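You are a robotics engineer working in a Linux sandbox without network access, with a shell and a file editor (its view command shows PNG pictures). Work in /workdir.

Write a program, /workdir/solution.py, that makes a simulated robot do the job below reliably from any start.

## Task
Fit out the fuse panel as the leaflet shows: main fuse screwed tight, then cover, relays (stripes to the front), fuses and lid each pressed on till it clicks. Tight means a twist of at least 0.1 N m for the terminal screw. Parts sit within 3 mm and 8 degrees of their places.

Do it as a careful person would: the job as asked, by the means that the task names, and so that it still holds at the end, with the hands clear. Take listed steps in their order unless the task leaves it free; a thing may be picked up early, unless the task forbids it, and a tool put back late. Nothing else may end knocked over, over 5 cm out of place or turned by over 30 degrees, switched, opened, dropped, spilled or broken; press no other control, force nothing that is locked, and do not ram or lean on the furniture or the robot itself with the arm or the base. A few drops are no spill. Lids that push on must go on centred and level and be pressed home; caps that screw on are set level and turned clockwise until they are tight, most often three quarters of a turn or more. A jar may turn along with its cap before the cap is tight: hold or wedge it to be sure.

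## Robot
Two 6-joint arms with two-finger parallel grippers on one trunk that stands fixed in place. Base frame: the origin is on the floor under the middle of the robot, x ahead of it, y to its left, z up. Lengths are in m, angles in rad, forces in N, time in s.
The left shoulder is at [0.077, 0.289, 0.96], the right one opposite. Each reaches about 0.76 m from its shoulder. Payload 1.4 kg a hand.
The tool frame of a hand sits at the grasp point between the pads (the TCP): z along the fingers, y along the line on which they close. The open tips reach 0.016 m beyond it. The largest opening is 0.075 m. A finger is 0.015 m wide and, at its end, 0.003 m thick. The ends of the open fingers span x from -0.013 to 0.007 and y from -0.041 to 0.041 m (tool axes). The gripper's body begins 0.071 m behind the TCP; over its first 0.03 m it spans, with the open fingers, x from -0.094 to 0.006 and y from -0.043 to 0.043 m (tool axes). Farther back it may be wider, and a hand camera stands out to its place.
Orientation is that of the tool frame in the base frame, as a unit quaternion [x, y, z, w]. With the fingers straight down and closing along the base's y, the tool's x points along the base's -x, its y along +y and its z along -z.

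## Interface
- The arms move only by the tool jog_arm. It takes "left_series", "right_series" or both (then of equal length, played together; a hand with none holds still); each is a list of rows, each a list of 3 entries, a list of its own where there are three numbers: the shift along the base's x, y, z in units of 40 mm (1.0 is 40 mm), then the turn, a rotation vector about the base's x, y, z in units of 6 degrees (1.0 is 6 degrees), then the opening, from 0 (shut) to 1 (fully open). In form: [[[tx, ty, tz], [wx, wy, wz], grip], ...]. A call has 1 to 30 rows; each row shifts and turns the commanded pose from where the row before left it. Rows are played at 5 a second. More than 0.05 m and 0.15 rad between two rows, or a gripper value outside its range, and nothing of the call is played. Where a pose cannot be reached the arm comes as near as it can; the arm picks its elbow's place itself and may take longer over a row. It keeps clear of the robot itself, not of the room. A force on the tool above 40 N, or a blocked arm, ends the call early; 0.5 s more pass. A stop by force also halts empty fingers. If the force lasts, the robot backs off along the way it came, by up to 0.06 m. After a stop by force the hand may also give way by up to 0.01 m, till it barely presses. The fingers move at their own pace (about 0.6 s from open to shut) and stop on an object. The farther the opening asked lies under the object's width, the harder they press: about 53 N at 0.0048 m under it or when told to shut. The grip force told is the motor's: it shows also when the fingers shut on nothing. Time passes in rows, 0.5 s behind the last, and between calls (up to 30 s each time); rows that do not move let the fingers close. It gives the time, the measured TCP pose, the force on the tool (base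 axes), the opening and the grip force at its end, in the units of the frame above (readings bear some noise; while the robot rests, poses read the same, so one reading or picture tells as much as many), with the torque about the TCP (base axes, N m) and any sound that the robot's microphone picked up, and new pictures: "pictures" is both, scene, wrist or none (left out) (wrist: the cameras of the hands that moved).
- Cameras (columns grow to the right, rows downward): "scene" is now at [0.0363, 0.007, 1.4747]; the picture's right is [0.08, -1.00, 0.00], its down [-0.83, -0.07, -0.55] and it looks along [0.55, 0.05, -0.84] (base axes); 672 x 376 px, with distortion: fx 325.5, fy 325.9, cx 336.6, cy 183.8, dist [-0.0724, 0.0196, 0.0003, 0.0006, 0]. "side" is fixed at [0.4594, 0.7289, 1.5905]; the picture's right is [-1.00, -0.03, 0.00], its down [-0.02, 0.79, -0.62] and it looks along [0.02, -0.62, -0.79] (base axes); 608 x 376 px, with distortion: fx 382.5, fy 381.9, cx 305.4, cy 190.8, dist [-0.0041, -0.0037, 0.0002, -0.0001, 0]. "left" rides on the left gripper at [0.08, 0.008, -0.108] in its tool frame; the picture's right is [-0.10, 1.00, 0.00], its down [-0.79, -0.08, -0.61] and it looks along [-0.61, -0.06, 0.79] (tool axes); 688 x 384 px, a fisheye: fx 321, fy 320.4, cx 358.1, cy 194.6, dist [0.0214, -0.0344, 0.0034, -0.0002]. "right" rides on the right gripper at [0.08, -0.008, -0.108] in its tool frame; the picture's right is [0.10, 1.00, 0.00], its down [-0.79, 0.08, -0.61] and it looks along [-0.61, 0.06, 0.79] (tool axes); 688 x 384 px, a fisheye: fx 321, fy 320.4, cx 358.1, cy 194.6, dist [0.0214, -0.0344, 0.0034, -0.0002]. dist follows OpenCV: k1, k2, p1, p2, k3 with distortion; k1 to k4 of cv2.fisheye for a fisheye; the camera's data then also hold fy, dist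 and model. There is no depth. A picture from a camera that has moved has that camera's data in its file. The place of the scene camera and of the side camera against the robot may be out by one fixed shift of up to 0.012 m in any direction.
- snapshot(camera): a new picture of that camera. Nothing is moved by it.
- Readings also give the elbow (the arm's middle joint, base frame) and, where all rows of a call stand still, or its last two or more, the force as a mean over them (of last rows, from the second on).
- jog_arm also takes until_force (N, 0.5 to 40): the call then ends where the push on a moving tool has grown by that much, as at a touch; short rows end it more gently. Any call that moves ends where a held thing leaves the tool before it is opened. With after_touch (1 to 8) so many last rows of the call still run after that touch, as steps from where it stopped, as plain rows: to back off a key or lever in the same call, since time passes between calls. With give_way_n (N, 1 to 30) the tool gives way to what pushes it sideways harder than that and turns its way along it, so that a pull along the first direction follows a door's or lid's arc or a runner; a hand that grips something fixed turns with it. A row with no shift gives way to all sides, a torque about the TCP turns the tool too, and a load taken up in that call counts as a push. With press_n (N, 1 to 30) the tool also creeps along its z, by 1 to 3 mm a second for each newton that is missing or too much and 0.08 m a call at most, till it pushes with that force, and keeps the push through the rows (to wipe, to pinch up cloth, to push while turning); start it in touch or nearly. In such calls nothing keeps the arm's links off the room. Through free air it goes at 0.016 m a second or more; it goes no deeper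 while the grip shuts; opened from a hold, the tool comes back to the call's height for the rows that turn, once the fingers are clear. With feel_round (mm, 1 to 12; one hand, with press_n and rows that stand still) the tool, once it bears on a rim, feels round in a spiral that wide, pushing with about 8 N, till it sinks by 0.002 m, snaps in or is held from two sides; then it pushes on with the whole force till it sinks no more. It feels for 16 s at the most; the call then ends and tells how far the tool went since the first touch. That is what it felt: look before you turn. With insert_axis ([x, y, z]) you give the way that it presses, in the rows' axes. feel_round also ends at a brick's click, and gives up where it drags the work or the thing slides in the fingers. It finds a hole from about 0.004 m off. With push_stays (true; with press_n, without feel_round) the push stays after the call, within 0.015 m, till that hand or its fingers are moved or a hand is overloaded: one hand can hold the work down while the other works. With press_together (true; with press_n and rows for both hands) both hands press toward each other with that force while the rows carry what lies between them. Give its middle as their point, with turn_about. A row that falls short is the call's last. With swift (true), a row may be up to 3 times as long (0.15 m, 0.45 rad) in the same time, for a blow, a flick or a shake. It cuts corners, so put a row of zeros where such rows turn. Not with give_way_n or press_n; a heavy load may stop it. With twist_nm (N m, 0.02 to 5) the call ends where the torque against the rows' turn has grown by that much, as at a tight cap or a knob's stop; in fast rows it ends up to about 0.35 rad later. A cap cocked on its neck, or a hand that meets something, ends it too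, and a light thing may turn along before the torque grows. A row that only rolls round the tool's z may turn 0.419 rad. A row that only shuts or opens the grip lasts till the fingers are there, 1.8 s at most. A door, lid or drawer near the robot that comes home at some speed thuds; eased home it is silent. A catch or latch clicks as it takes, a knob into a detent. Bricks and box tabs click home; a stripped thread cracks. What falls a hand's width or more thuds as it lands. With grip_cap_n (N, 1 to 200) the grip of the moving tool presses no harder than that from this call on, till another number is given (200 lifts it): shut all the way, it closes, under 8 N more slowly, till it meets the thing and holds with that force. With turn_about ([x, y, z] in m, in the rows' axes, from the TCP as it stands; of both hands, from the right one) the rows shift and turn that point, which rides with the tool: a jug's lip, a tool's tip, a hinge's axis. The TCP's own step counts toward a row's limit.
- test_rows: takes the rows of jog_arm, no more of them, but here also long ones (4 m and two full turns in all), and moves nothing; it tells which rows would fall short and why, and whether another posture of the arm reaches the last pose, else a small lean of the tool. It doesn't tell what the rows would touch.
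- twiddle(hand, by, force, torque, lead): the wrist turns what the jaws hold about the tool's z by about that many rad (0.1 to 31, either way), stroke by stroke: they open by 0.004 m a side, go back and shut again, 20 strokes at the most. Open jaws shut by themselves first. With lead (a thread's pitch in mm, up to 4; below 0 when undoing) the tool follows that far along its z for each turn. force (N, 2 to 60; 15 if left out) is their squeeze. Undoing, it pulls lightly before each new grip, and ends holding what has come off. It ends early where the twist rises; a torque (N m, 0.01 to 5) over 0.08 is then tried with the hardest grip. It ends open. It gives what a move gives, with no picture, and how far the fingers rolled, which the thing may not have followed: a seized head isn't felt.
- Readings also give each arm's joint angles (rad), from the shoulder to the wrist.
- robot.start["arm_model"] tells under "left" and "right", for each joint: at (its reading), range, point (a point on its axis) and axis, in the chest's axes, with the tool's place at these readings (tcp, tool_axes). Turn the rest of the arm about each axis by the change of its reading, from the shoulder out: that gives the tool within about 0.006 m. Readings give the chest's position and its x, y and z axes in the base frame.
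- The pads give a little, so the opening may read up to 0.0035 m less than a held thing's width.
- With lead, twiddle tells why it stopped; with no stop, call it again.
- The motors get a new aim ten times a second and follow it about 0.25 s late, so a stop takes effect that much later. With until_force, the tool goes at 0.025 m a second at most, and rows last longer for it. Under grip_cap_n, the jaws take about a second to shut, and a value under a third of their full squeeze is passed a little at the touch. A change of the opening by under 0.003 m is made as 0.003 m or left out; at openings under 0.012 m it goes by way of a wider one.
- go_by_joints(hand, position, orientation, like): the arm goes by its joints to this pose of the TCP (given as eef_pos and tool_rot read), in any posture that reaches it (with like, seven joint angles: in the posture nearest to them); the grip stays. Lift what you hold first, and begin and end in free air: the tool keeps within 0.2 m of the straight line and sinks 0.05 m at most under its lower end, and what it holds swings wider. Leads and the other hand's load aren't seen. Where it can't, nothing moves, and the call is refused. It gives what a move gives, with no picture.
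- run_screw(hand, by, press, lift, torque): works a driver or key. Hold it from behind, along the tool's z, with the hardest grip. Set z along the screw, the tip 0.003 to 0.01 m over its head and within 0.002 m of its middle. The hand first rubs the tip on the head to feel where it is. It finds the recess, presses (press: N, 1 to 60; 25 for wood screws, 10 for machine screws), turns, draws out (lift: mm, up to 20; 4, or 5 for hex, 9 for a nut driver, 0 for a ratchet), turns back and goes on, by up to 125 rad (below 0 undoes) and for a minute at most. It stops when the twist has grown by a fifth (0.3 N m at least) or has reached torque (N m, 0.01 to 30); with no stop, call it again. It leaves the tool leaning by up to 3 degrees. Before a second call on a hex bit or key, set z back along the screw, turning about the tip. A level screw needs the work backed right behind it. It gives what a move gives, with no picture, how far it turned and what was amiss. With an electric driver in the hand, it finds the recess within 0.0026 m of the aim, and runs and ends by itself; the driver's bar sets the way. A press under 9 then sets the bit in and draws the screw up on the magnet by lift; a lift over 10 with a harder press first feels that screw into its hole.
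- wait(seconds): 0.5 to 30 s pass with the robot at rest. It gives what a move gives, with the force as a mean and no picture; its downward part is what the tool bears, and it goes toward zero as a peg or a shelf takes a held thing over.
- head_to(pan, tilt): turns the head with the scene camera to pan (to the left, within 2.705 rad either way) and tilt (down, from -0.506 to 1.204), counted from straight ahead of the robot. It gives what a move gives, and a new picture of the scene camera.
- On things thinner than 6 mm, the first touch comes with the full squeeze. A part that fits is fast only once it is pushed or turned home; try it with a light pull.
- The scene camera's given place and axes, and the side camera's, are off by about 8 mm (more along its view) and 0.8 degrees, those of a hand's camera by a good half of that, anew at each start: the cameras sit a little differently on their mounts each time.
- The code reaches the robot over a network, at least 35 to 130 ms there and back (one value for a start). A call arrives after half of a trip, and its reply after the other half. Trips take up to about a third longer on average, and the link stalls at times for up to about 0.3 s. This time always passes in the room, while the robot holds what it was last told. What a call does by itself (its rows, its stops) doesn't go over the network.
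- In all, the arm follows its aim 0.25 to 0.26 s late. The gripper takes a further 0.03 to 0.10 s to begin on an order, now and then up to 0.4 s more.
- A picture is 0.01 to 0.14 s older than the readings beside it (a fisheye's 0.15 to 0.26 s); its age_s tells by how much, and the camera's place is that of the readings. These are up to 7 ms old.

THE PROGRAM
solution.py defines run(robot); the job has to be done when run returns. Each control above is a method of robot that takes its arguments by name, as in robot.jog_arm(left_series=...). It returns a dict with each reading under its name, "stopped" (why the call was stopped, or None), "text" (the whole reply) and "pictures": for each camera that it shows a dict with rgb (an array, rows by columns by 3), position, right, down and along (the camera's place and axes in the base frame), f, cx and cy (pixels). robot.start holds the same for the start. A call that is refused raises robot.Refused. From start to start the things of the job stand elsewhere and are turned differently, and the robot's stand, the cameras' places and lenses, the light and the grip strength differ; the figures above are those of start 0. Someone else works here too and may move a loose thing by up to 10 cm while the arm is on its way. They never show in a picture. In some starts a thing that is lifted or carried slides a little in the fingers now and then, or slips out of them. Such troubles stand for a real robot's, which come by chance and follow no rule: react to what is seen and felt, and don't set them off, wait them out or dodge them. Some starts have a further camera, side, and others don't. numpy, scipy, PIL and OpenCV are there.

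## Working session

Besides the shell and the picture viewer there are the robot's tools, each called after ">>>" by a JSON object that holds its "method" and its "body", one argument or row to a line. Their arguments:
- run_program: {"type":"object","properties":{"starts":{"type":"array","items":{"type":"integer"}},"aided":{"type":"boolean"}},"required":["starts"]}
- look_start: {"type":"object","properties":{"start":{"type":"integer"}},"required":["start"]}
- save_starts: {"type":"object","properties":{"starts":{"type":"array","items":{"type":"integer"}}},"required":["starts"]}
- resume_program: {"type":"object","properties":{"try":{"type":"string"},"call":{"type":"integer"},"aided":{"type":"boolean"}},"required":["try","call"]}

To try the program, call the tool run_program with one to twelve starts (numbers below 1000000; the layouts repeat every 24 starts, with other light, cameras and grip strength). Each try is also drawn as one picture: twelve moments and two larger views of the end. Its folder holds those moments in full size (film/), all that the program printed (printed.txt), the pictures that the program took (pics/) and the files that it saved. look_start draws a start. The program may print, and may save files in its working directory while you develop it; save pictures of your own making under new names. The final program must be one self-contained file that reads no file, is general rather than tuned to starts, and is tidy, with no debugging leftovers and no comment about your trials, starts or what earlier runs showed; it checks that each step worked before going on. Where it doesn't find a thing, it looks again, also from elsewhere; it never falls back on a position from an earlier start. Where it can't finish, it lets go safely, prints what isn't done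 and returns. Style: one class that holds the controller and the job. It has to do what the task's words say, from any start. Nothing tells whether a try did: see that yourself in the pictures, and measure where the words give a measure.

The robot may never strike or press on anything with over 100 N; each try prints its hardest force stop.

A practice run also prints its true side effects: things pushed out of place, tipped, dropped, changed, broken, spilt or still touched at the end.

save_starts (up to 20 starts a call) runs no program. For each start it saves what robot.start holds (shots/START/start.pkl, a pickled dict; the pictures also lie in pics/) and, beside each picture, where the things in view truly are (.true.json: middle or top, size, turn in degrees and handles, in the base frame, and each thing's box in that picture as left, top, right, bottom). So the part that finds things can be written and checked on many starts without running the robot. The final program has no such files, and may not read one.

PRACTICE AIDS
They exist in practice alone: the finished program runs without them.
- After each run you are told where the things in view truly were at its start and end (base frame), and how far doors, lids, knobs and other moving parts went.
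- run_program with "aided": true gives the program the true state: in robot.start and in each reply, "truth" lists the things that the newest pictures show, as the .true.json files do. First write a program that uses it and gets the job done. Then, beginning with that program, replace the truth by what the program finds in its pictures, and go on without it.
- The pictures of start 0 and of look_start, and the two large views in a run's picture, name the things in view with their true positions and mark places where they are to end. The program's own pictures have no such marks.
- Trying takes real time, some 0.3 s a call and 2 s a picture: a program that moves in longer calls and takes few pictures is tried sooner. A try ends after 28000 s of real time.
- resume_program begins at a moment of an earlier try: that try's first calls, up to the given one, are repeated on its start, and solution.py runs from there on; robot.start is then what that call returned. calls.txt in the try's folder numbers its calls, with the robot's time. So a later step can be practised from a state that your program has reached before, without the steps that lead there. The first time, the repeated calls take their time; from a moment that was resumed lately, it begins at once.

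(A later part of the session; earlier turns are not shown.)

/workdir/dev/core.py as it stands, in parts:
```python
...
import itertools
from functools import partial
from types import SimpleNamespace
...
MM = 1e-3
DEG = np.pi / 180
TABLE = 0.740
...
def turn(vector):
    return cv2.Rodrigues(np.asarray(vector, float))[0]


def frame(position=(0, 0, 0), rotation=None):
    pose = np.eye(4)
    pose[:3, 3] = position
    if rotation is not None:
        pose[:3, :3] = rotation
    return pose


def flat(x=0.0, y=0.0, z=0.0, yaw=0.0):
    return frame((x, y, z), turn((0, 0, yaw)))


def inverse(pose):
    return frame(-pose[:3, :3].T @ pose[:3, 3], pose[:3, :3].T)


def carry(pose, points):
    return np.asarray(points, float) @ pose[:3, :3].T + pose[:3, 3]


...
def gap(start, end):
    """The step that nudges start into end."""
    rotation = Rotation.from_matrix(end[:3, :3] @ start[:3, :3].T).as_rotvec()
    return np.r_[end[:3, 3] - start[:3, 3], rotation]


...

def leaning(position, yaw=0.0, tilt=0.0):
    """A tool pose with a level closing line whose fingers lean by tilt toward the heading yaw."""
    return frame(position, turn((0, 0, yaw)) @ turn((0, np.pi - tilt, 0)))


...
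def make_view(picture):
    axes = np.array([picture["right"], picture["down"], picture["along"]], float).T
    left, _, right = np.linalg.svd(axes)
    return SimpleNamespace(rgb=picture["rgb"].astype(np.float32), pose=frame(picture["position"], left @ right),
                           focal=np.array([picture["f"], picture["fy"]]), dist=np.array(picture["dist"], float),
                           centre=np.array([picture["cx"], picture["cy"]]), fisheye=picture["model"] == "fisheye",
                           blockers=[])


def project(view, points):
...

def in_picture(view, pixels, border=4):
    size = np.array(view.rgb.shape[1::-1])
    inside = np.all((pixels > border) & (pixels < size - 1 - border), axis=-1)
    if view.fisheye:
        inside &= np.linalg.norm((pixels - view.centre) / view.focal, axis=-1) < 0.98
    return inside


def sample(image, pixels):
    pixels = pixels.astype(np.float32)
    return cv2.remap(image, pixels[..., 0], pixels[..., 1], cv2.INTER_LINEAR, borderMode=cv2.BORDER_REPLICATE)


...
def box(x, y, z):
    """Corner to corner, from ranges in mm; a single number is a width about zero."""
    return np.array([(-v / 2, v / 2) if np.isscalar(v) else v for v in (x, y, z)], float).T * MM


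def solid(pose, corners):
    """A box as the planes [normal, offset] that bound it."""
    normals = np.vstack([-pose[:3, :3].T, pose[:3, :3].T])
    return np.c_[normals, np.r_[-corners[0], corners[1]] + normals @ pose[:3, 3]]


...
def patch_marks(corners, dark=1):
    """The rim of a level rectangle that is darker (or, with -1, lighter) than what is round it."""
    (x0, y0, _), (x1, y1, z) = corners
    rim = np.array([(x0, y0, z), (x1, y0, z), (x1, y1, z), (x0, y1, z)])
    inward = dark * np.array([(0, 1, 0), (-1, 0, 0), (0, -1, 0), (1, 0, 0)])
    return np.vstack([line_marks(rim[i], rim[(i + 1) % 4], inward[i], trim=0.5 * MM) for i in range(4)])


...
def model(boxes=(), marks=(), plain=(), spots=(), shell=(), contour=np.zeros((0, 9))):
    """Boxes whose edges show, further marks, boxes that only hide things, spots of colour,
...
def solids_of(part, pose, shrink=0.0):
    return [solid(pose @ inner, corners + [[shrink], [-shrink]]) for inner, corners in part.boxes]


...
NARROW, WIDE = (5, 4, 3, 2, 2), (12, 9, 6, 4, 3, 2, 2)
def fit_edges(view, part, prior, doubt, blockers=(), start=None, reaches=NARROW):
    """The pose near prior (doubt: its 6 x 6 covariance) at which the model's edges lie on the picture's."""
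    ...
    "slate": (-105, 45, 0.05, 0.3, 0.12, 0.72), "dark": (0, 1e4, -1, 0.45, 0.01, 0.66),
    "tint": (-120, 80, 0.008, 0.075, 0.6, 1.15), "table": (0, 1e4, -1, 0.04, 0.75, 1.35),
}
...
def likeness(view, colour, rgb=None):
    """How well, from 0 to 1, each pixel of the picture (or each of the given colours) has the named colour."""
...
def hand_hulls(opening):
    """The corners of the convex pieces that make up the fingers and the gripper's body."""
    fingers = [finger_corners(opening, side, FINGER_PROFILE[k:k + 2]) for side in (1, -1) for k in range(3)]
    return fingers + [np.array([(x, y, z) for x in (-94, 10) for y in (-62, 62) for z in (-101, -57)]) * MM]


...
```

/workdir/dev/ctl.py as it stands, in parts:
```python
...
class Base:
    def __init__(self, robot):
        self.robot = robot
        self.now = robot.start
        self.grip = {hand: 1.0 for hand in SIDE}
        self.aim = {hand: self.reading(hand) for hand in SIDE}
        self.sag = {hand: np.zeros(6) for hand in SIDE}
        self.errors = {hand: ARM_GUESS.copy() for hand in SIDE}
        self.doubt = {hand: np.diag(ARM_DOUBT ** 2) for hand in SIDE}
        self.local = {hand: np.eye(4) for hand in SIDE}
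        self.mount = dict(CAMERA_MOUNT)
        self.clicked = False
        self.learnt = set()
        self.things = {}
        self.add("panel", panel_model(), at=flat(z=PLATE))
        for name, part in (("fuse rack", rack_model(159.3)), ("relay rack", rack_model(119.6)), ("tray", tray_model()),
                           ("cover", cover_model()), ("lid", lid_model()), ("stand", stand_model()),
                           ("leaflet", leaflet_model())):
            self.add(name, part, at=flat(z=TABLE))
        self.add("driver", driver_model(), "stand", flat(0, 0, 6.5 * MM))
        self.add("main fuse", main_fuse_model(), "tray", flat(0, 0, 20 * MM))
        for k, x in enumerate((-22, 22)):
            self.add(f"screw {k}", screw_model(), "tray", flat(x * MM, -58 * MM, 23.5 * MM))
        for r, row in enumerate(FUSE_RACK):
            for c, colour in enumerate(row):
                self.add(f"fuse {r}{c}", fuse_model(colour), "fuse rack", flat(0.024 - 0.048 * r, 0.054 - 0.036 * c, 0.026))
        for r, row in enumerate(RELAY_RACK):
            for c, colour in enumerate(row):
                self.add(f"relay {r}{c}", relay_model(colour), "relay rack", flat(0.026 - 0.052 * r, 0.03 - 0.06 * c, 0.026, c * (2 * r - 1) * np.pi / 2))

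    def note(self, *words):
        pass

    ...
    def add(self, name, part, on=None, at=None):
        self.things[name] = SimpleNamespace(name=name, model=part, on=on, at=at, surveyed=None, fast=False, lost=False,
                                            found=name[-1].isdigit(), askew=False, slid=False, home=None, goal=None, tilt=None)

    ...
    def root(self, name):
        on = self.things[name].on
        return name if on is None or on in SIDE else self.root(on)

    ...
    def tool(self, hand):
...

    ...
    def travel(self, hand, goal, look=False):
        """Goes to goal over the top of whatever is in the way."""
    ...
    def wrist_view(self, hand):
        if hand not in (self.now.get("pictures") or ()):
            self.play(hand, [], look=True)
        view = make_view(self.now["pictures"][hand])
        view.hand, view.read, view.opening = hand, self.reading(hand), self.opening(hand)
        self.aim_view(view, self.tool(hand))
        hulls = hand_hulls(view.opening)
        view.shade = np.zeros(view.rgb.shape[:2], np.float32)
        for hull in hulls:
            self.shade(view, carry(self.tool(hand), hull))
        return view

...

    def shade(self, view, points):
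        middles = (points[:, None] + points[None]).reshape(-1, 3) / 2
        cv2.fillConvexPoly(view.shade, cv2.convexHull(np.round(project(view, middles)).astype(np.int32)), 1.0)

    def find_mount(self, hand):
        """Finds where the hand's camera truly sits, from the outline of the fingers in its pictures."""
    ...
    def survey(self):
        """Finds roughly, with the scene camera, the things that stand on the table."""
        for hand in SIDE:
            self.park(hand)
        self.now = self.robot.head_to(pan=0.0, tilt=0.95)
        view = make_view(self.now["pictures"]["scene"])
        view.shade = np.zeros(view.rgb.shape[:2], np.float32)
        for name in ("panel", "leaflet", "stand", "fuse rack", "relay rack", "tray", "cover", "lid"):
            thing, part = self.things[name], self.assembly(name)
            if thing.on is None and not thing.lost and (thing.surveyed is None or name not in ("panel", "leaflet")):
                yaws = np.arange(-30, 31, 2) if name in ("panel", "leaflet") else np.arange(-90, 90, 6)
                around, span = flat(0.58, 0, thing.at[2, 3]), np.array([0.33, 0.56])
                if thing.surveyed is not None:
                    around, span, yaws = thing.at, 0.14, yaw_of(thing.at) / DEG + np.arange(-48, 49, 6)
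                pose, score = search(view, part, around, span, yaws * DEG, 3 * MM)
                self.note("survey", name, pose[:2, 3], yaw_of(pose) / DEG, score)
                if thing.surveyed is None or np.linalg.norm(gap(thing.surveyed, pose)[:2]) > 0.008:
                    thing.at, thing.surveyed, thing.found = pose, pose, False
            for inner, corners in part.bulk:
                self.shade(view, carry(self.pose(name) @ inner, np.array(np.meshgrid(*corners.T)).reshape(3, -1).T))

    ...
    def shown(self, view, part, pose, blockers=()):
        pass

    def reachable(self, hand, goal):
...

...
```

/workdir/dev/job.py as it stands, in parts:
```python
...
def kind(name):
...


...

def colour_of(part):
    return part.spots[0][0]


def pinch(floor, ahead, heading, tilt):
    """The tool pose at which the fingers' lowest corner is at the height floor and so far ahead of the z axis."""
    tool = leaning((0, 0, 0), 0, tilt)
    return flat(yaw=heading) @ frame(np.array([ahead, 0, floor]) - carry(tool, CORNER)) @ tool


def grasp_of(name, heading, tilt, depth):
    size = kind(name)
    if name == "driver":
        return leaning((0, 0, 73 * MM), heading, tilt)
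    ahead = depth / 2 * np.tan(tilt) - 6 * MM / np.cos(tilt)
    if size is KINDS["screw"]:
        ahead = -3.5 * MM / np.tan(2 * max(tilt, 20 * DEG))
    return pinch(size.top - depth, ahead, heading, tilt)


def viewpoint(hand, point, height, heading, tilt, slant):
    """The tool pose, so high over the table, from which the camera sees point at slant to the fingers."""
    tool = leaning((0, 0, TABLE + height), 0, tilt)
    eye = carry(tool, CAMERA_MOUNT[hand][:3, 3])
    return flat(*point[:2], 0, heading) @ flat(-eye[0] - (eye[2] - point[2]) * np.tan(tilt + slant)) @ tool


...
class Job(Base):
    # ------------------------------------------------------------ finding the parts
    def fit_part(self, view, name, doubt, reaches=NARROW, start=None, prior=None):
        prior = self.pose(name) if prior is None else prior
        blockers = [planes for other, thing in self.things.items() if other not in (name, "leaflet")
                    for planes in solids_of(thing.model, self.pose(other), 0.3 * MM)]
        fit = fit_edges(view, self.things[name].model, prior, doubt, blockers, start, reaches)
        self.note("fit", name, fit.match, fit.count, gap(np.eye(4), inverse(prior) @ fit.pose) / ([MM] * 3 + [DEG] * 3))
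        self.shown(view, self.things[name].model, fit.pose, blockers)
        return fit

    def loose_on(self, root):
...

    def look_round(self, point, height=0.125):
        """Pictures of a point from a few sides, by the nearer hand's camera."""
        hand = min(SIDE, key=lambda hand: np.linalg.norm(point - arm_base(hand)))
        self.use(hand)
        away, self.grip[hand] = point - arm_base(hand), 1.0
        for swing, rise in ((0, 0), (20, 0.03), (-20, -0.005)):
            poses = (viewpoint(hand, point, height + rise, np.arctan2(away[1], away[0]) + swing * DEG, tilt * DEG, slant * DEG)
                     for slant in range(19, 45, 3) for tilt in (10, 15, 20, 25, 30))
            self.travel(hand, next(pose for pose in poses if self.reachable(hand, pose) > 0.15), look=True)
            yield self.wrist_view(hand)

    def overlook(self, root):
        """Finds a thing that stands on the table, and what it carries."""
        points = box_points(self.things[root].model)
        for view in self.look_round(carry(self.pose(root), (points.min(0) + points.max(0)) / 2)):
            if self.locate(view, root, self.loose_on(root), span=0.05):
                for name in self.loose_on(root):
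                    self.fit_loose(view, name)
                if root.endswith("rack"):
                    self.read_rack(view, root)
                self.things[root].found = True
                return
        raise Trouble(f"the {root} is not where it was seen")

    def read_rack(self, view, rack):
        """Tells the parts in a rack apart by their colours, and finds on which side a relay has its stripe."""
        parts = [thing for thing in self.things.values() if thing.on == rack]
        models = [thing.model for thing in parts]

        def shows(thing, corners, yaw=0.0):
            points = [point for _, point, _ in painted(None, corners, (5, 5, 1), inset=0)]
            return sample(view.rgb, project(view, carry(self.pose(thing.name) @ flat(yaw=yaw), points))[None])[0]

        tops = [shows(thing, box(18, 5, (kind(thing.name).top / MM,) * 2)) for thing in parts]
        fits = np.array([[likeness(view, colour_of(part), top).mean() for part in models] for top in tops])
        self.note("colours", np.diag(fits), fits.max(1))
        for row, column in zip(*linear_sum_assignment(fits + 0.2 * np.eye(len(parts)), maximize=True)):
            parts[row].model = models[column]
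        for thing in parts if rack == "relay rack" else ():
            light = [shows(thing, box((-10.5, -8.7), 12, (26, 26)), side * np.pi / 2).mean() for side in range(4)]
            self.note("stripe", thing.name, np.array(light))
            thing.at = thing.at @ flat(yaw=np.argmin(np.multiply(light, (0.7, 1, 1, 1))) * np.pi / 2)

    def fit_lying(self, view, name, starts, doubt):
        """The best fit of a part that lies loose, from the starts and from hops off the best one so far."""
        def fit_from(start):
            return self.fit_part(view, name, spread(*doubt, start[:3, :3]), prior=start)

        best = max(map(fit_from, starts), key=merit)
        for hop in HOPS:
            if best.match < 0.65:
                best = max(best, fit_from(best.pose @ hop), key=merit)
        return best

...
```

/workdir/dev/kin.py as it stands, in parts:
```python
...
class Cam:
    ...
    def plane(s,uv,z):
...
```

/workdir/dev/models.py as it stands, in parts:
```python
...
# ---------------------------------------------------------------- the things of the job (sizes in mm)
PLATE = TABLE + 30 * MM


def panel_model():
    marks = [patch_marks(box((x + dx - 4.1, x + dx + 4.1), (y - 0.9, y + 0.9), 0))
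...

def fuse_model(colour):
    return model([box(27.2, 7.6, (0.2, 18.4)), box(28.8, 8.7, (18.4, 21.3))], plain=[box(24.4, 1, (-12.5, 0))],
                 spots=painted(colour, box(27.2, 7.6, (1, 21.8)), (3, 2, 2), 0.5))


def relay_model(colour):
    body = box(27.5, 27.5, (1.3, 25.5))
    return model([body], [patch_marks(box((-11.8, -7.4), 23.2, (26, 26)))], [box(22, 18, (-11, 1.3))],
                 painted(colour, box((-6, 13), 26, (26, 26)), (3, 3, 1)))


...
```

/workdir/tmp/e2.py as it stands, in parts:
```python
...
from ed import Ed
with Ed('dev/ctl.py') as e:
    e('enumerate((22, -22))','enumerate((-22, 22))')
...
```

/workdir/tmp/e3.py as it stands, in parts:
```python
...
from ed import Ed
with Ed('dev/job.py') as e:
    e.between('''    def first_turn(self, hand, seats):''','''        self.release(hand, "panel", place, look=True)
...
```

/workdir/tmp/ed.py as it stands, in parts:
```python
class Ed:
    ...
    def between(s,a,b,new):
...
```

View /workdir/tmp/a.png

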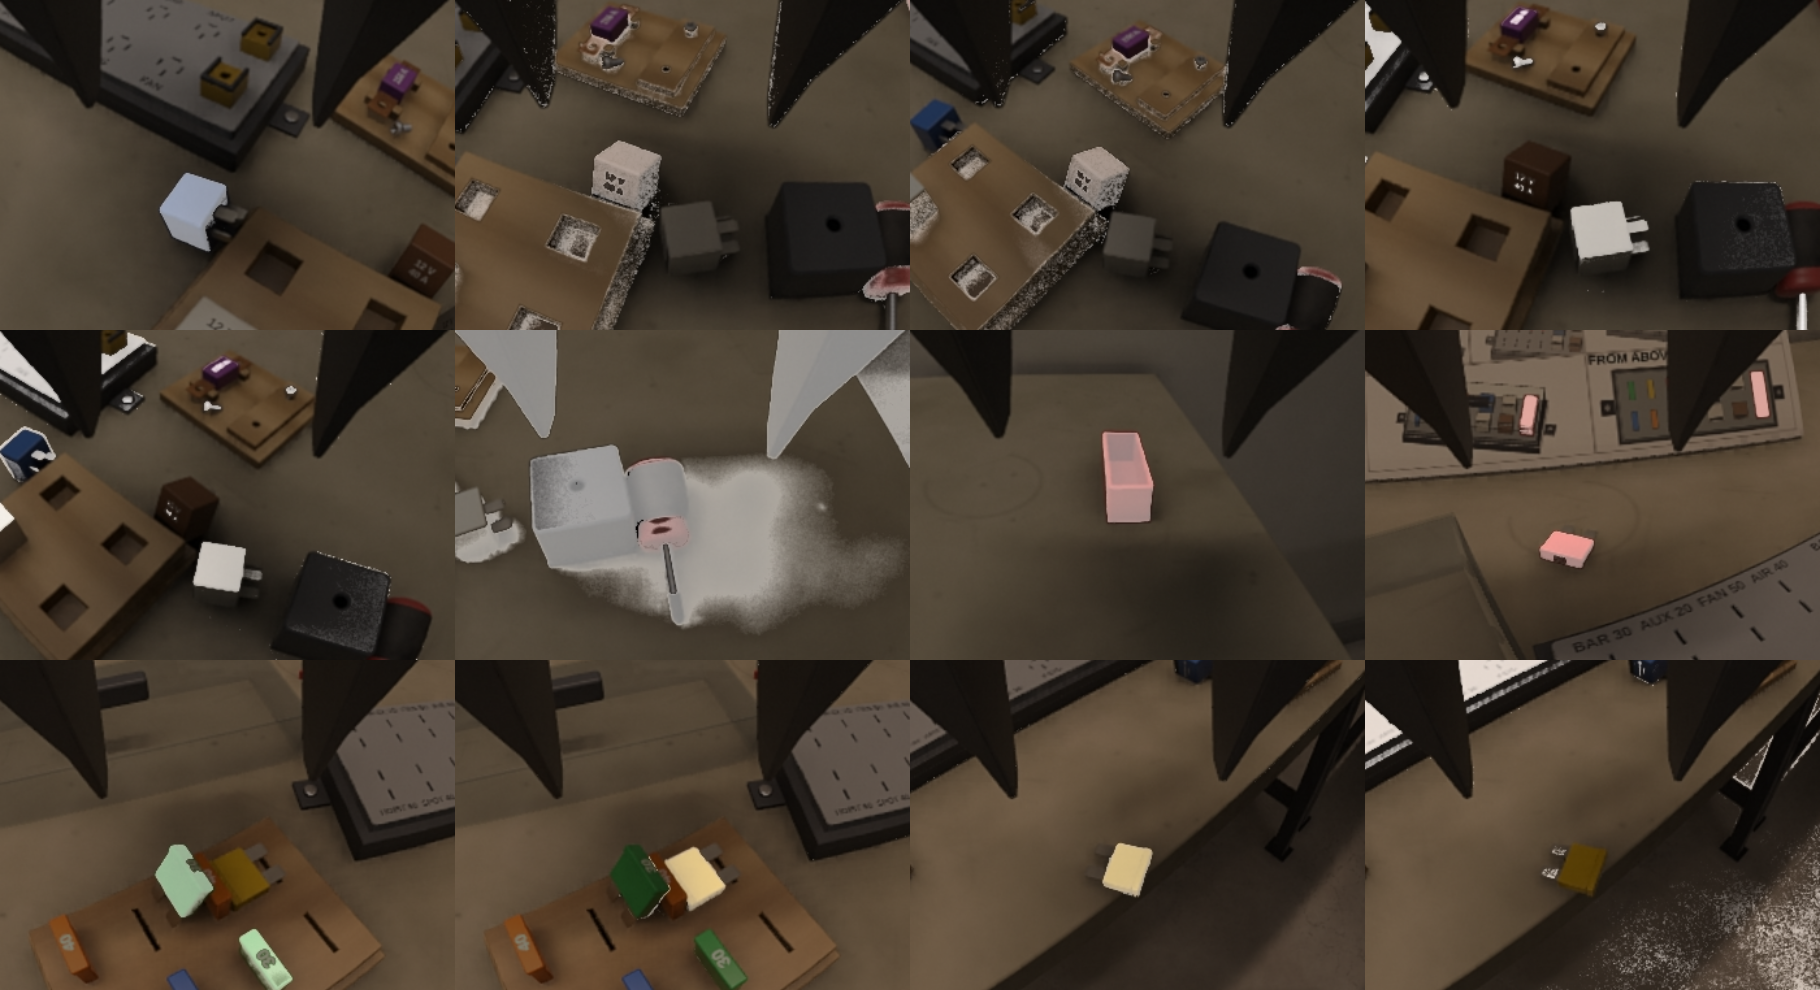

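View /workdir/tmp/b.png

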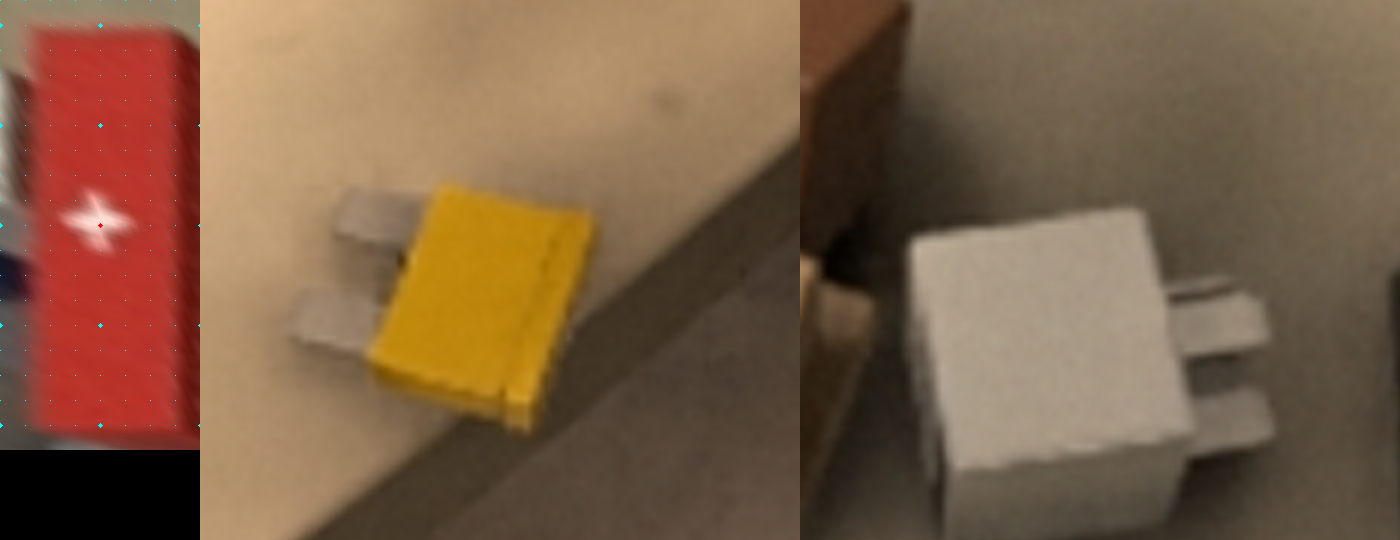

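```bash
cd /workdir; cp -r dev tmp/dev_bak_2130; python - <<'EOF'
import sys; sys.path.insert(0,'/workdir/tmp')
from ed import Ed
with Ed('dev/core.py') as e:
    e("from functools import partial","from functools import cache, partial")
    e('''def leaning(position''','''def backed(tool, distance):
    """A tool pose drawn back upward, square to the line on which the fingers close."""
    up = np.array([0, 0, 1]) - tool[2, 1] * tool[:3, 1]
    return frame(distance * up / np.linalg.norm(up)) @ tool


CUBE_TURNS = np.array([frame(rotation=rotation) for rotation in Rotation.create_group("O").as_matrix().round()])


def leaning(position''')
    e('''def in_picture(''','''def cast(view, points, level):
    """The outline, in mm, that points cast from the camera on a level plane."""
    rays = points - view.pose[:3, 3]
    return cv2.convexHull(np.float32((points - rays * (points[:, 2:] - level) / rays[:, 2:])[:, :2] / MM))


def middle_of(outline):
    moments = cv2.moments(outline)
    return np.array([moments["m10"], moments["m01"]]) / moments["m00"] * MM


def overlap(first, second):
    shared = cv2.intersectConvexConvex(first, second)[0]
    return shared / (cv2.contourArea(first) + cv2.contourArea(second) - shared)


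def in_picture(''')
    e('''def solid(pose, corners):''','''def lattice(corners, count=2):
    return np.array(np.meshgrid(*np.linspace(*corners, count).T)).reshape(3, -1).T


def solid(pose, corners):''')
    e('''    "tint": (-120,''','''    "pale": (-105, 60, 0.025, 0.28, 0.6, 9), "black": (0, 1e4, -1, 0.45, 0.01, 0.36),
    "tint": (-120,''')
with Ed('dev/models.py') as e:
    e('''PLATE = TABLE + 30 * MM
''','''PLATE = TABLE + 30 * MM
BLADES = [box((x - 3.7, x + 3.7), 0.8, (-12.5, 0)) for x in (8.2, -8.2)]
PINS = [box((x - a, x + a), (y - b, y + b), (-11, 0.5)) for x, y, a, b in ((7.9, 0, 0.4, 3.1), (-8, 0, 3.1, 0.4), (0, 8.4, 3.1, 0.4), (0, -8.4, 3.1, 0.4))]
''')
    e('''def fuse_model(colour):
    return model([box(27.2, 7.6, (0.2, 18.4)), box(28.8, 8.7, (18.4, 21.3))], plain=[box(24.4, 1, (-12.5, 0))],''',
'''def fuse_model(colour):
    return model([box(27.2, 7.6, (0.2, 18.4)), box(28.8, 8.7, (18.4, 21.3))], plain=BLADES,''')
    e("[box(22, 18, (-11, 1.3))],","PINS,")
    open('/workdir/dev/models.py','a')
s=open('dev/models.py').read()
s+='''

# For a part that has fallen: the box of its coloured body, further edges that tell its sides apart,
# and its axes that point up where it lies a quarter turn from upright.
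FALLEN = {
    "fuse": (box(28, 8.4, (0, 21.5)), model(BLADES), (1,)),
    "relay": (box(27.5, 27.5, (0, 26)), model(PINS), (0, 1)),
    "cover": (box(81, 28.8, (0, 29.3)), model(marks=[patch_marks(box(77, 24.8, 0))] + [
        patch_marks(box(x, y, (29.3, 29.3)), -1) for x, y in ((14, 3.4), (3.4, 14))]), (0,)),
    "main": (box(27.8, 18.6, (-3.8, 10.5)), model(), ()),
    "driver": (box(32.4, 32, (43, 94)), model(), (0, 1)),
}
'''
open('dev/models.py','w').write(s)
with Ed('dev/ctl.py') as e:
    e("        self.learnt = set()\n","        self.learnt = set()\n        self.scenes = []\n")
    e("""surveyed=None, fast=False, lost=False,
                                            found=name[-1].isdigit(), askew=False, slid=False, home=None, goal=None, tilt=None)""",
"""origin=(on, at), home=None, surveyed=None,
                                            found=name[-1].isdigit(), fast=False, lost=False, fallen=False, askew=False,
                                            slid=False, goal=None, tilt=None)""")
    e("""        view.shade = np.zeros(view.rgb.shape[:2], np.float32)
        for name in ("panel", "leaflet",""","""        view.shade = np.zeros(view.rgb.shape[:2], np.float32)
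        self.scenes[1:] = [make_view(self.now["pictures"]["scene"])]
        for name in ("panel", "leaflet",""")
    e("if thing.on is None and not thing.lost and (","if thing.on is None and not (thing.lost or thing.fallen) and (")
    e("""            for inner, corners in part.bulk:
                self.shade(view, carry(self.pose(name) @ inner, np.array(np.meshgrid(*corners.T)).reshape(3, -1).T))""",
"""            for inner, corners in part.bulk:
                shade(view, carry(self.pose(name) @ inner, lattice(corners)))""")
    e("""        view.shade = np.zeros(view.rgb.shape[:2], np.float32)
        self.scenes[1:]""","        self.scenes[1:]")
    e("""        hulls = hand_hulls(view.opening)
        view.shade = np.zeros(view.rgb.shape[:2], np.float32)
        for hull in hulls:
            self.shade(view, carry(self.tool(hand), hull))""","""        for hull in hand_hulls(view.opening):
            shade(view, carry(self.tool(hand), hull))""")
    e("""    def shade(self, view, points):
        middles = (points[:, None] + points[None]).reshape(-1, 3) / 2
        cv2.fillConvexPoly(view.shade, cv2.convexHull(np.round(project(view, middles)).astype(np.int32)), 1.0)

""","")
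with Ed('dev/core.py') as e:
    e("""                           blockers=[])
""","""                           blockers=[], shade=np.zeros(picture["rgb"].shape[:2], np.float32))
""")
    e('''def cast(view''','''def shade(view, points):
    """Marks what the hull of points covers in the picture as not to be searched."""
    middles = (points[:, None] + points[None]).reshape(-1, 3) / 2
    cv2.fillConvexPoly(view.shade, cv2.convexHull(np.round(project(view, middles)).astype(np.int32)), 1.0)


def cast(view''')
with Ed('dev/job.py') as e:
    e('''def colour_of(part):
    return part.spots[0][0]
''','''def colour_of(part):
    return part.spots[0][0]


def fallen_kind(name):
    return FALLEN.get(name.split()[0])


def tilts_in(tools, up):
    """How far tools lean toward their heading, and how far their closing lines slope, where up is the upward direction."""
    x, y, z = (up @ tools[:, :3, :3]).T
    return np.arctan2(-x, -z), np.abs(np.arcsin(np.clip(y, -1, 1)))


@cache
def all_round(word):
    """Grasps from all round a kind of part: their poses, its width there, and how far the tips stop short of its far side."""
    body, rows = FALLEN[word][0], []
    for side in CUBE_TURNS:
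        width = np.abs(side[:3, 1]) @ (body[1] - body[0])
        if width < 50 * MM and abs(side[2, 1 if word != "main" else 1]) * (word != "cover") + abs(side[0, 1]) * (word == "main") == 0:
            for pitch, past in itertools.product(np.arange(-45, 45, 5) * DEG, np.array([11, 7, 3, -1.5]) * MM):
                if past < (body[1] - body[0]).min() / 2:
                    rows.append((frame(body.mean(0)) @ side @ frame(rotation=turn((0, pitch, 0))) @ flat(z=past - 16 * MM), width, past))
    return [np.array(column) for column in zip(*rows)]
''')
    e('''    def fit_part(self, view, name, doubt, reaches=NARROW, start=None, prior=None):
        prior = self.pose(name) if prior is None else prior
        blockers = [planes for other, thing in self.things.items() if other not in (name, "leaflet")
                    for planes in solids_of(thing.model, self.pose(other), 0.3 * MM)]
        fit = fit_edges(view, self.things[name].model, prior, doubt, blockers, start, reaches)
        self.note("fit", name, fit.match, fit.count, gap(np.eye(4), inverse(prior) @ fit.pose) / ([MM] * 3 + [DEG] * 3))
        self.shown(view, self.things[name].model, fit.pose, blockers)
        return fit
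''','''    def fit_part(self, view, name, doubt, reaches=NARROW, start=None, prior=None):
        prior = self.pose(name) if prior is None else prior
        blockers = [planes for other, thing in self.things.items() if other not in (name, "leaflet")
                    for planes in solids_of(thing.model, self.pose(other), 0.3 * MM)]
        fit = fit_edges(view, self.things[name].model, prior, doubt, blockers, start, reaches)
        self.note("fit", name, fit.match, fit.count, gap(np.eye(4), inverse(prior) @ fit.pose) / ([MM] * 3 + [DEG] * 3))
        self.shown(view, self.things[name].model, fit.pose, blockers)
        return fit
''')
    e('''    def look_round(self, point, height=0.125):''','''    def look_round(self, point, height=0.125, swing=20):''')
    e('''        for swing, rise in ((0, 0), (20, 0.03), (-20, -0.005)):
            poses = (viewpoint(hand, point, height + rise, np.arctan2(away[1], away[0]) + swing * DEG, tilt * DEG, slant * DEG)
                     for slant in range(19, 45, 3) for tilt in (10, 15, 20, 25, 30))
            self.travel(hand, next(pose for pose in poses if self.reachable(hand, pose) > 0.15), look=True)
            yield self.wrist_view(hand)
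''','''        for side, rise in ((0, 0), (1, 0.03), (-1, -0.005)):
            poses = (viewpoint(hand, point, height + rise, np.arctan2(away[1], away[0]) + side * swing * DEG, tilt * DEG, slant * DEG)
                     for slant in range(19, 45, 3) for tilt in (10, 15, 20, 25, 30))
            for pose in itertools.islice((pose for pose in poses if self.reachable(hand, pose) > 0.15), 1):
                self.travel(hand, pose, look=True)
                yield self.wrist_view(hand)
''')
    e('''                if root.endswith("rack"):
                    self.read_rack(view, root)
                self.things[root].found = True''','''                if root.endswith("rack"):
                    self.read_rack(view, root)
                for name, thing in self.things.items():
                    if kind_is(name, "relay") and self.root(name) == root:
                        self.read_stripe(view, thing)
                self.things[root].found = True'''.replace('kind_is(name, "relay")','name[:-2] == "relay "'))
    e.between('    def read_rack(self, view, rack):','    def fit_lying(','''    def read_rack(self, view, rack):
        """Tells the parts in a rack apart by their colours."""
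        parts = [thing for thing in self.things.values() if thing.on == rack]
        models = [thing.model for thing in parts]
        tops = [colours_in(view, self.pose(thing.name), box(18, 5, (kind(thing.name).top / MM,) * 2)) for thing in parts]
        fits = np.array([[likeness(view, colour_of(part), top).mean() for part in models] for top in tops]).reshape(len(parts), len(parts))
        self.note("colours", np.diag(fits))
        for row, column in zip(*linear_sum_assignment(fits + 0.2 * np.eye(len(parts)), maximize=True)):
            parts[row].model = models[column]

    def read_stripe(self, view, relay):
        """Finds on which side a relay has its stripe."""
        light = [colours_in(view, self.pose(relay.name) @ flat(yaw=side * np.pi / 2), box((-10.5, -8.7), 12, (26, 26))).mean() for side in range(4)]
        self.note("stripe", relay.name, np.array(light))
        relay.at = relay.at @ flat(yaw=np.argmin(np.multiply(light, (0.7, 1, 1, 1))) * np.pi / 2)

''')
    e('''def fallen_kind(name):''','''def colours_in(view, pose, corners):
    return sample(view.rgb, project(view, carry(pose, lattice(corners, 5)))[None])[0]


def fallen_kind(name):''')
EOF
sed -n '/def read_rack/,/def sight/p' dev/job.py | head -90; cat tmp/ed.py
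```

```text
    def read_rack(self, view, rack):
        """Tells the parts in a rack apart by their colours."""
        parts = [thing for thing in self.things.values() if thing.on == rack]
        models = [thing.model for thing in parts]
        tops = [colours_in(view, self.pose(thing.name), box(18, 5, (kind(thing.name).top / MM,) * 2)) for thing in parts]
        fits = np.array([[likeness(view, colour_of(part), top).mean() for part in models] for top in tops]).reshape(len(parts), len(parts))
        self.note("colours", np.diag(fits))
        for row, column in zip(*linear_sum_assignment(fits + 0.2 * np.eye(len(parts)), maximize=True)):
            parts[row].model = models[column]

    def read_stripe(self, view, relay):
        """Finds on which side a relay has its stripe."""
        light = [colours_in(view, self.pose(relay.name) @ flat(yaw=side * np.pi / 2), box((-10.5, -8.7), 12, (26, 26))).mean() for side in range(4)]
        self.note("stripe", relay.name, np.array(light))
        relay.at = relay.at @ flat(yaw=np.argmin(np.multiply(light, (0.7, 1, 1, 1))) * np.pi / 2)

    def fit_lying(self, view, name, starts, doubt):
        """The best fit of a part that lies loose, from the starts and from hops off the best one so far."""
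        def fit_from(start):
            return self.fit_part(view, name, spread(*doubt, start[:3, :3]), prior=start)

        best = max(map(fit_from, starts), key=merit)
        for hop in HOPS:
            if best.match < 0.65:
                best = max(best, fit_from(best.pose @ hop), key=merit)
        return best

    def fit_loose(self, view, name):
        """Finds how the driver stands in its hole, or how a part lies on another thing."""
        thing, pose = self.things[name], self.pose(name)
        if name == "driver":
            over = lever(carry(pose, (0, 0, 0.02)), pose[:3, 3])
            doubt = over @ spread(np.array([1.5, 1.5, 1]), np.array([1.5, 1.5, 30])) @ over.T
            fit = max((self.fit_part(view, name, doubt, prior=pose @ flat(yaw=yaw * DEG)) for yaw in range(-60, 91, 30)), key=lambda fit: fit.match)
        else:
            seen = search(view, thing.model, pose, 0.025, yaw_of(pose) + np.arange(-16, 17, 8) * DEG, MM)[0]
            doubt = ([3, 3, 2], [2, 5, 6]) if thing.askew else ([3, 3, 0.7], [0.5, 2, 6])
            fit = self.fit_lying(view, name, [pose, seen], np.array(doubt))
        if fit.match > 0.35:
            self.attach(name, thing.on, fit.pose)
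            thing.askew |= thing.on == "tray" and np.hypot(*thing.at[:2, 3]) > 6 * MM

    def find_upright(self, view, name):
        """Looks near a thing's last place for it, standing on the table or on another thing."""
        thing, table = self.things[name], TABLE - kind(name).foot
        boxes, points = self.obstacles([name]), box_points(thing.model)
        starts = [search(view, thing.model, levelled(thing.at, table + level), 0.12, np.arange(-90, 90, 6) * DEG, 2 * MM)[0]
                  for level in np.arange(0, 0.065, 0.006)]
        starts = [start for start in starts if abs(distances(carry(start, points), boxes).min()) < 5 * MM]
        fit = starts and self.fit_lying(view, name, starts, np.array([[4, 4, 2], [3, 3, 8]]))
        if not fit or fit.match < 0.5:
            return False
        thing.at, thing.found, thing.askew = levelled(fit.pose, table), False, fit.pose[2, 3] > table + 6 * MM
        if thing.askew:
            under = min(self.things.keys() - {name}, key=lambda other: distances(carry(fit.pose, points), self.bulk(other)).min())
            self.attach(name, self.root(under), fit.pose)
        return True

    def find_at_home(self, view, name):
        """Looks whether a part has fallen back into its hole. Of a screw, only the next grasp tells."""
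        thing = self.things[name]
        holder, seat = thing.home
        if not (holder and self.locate(view, holder, span=0.05)):
            return False
        if len(thing.model.marks) and self.fit_part(view, name, spread(1.5, 2), prior=self.pose(holder) @ seat).match < 0.5:
            return False
        thing.on, thing.at = thing.home
        return True

    def find_again(self, name):
        """Looks from a few sides for a thing that has slipped out of the fingers."""
        find = self.find_upright if name in ("main fuse", "cover", "lid") else self.find_at_home
        if not any(find(view, name) for view in self.look_round(np.r_[self.pose(name)[:2, 3], TABLE + 0.02], 0.16)):
            raise Trouble(f"the {name} is lost")
        self.things[name].lost = False

    def sight(self, hand, name, learn=True, span=0.02):
class Ed:
    def __init__(s,p): s.p='/workdir/'+p; s.s=open(s.p).read()
    def __enter__(s): return s
    def __exit__(s,*a):
        if a[0] is None: open(s.p,'w').write(s.s)
    def __call__(s,a,b,n=1):
        assert s.s.count(a)>=1,('MISSING',a)
        assert n==0 or s.s.count(a)==n,('COUNT',s.s.count(a),a)
        s.s=s.s.replace(a,b)
    def between(s,a,b,new):
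        i=s.s.index(a); j=s.s.index(b,i+1); s.s=s.s[:i]+new+s.s[j:]
```

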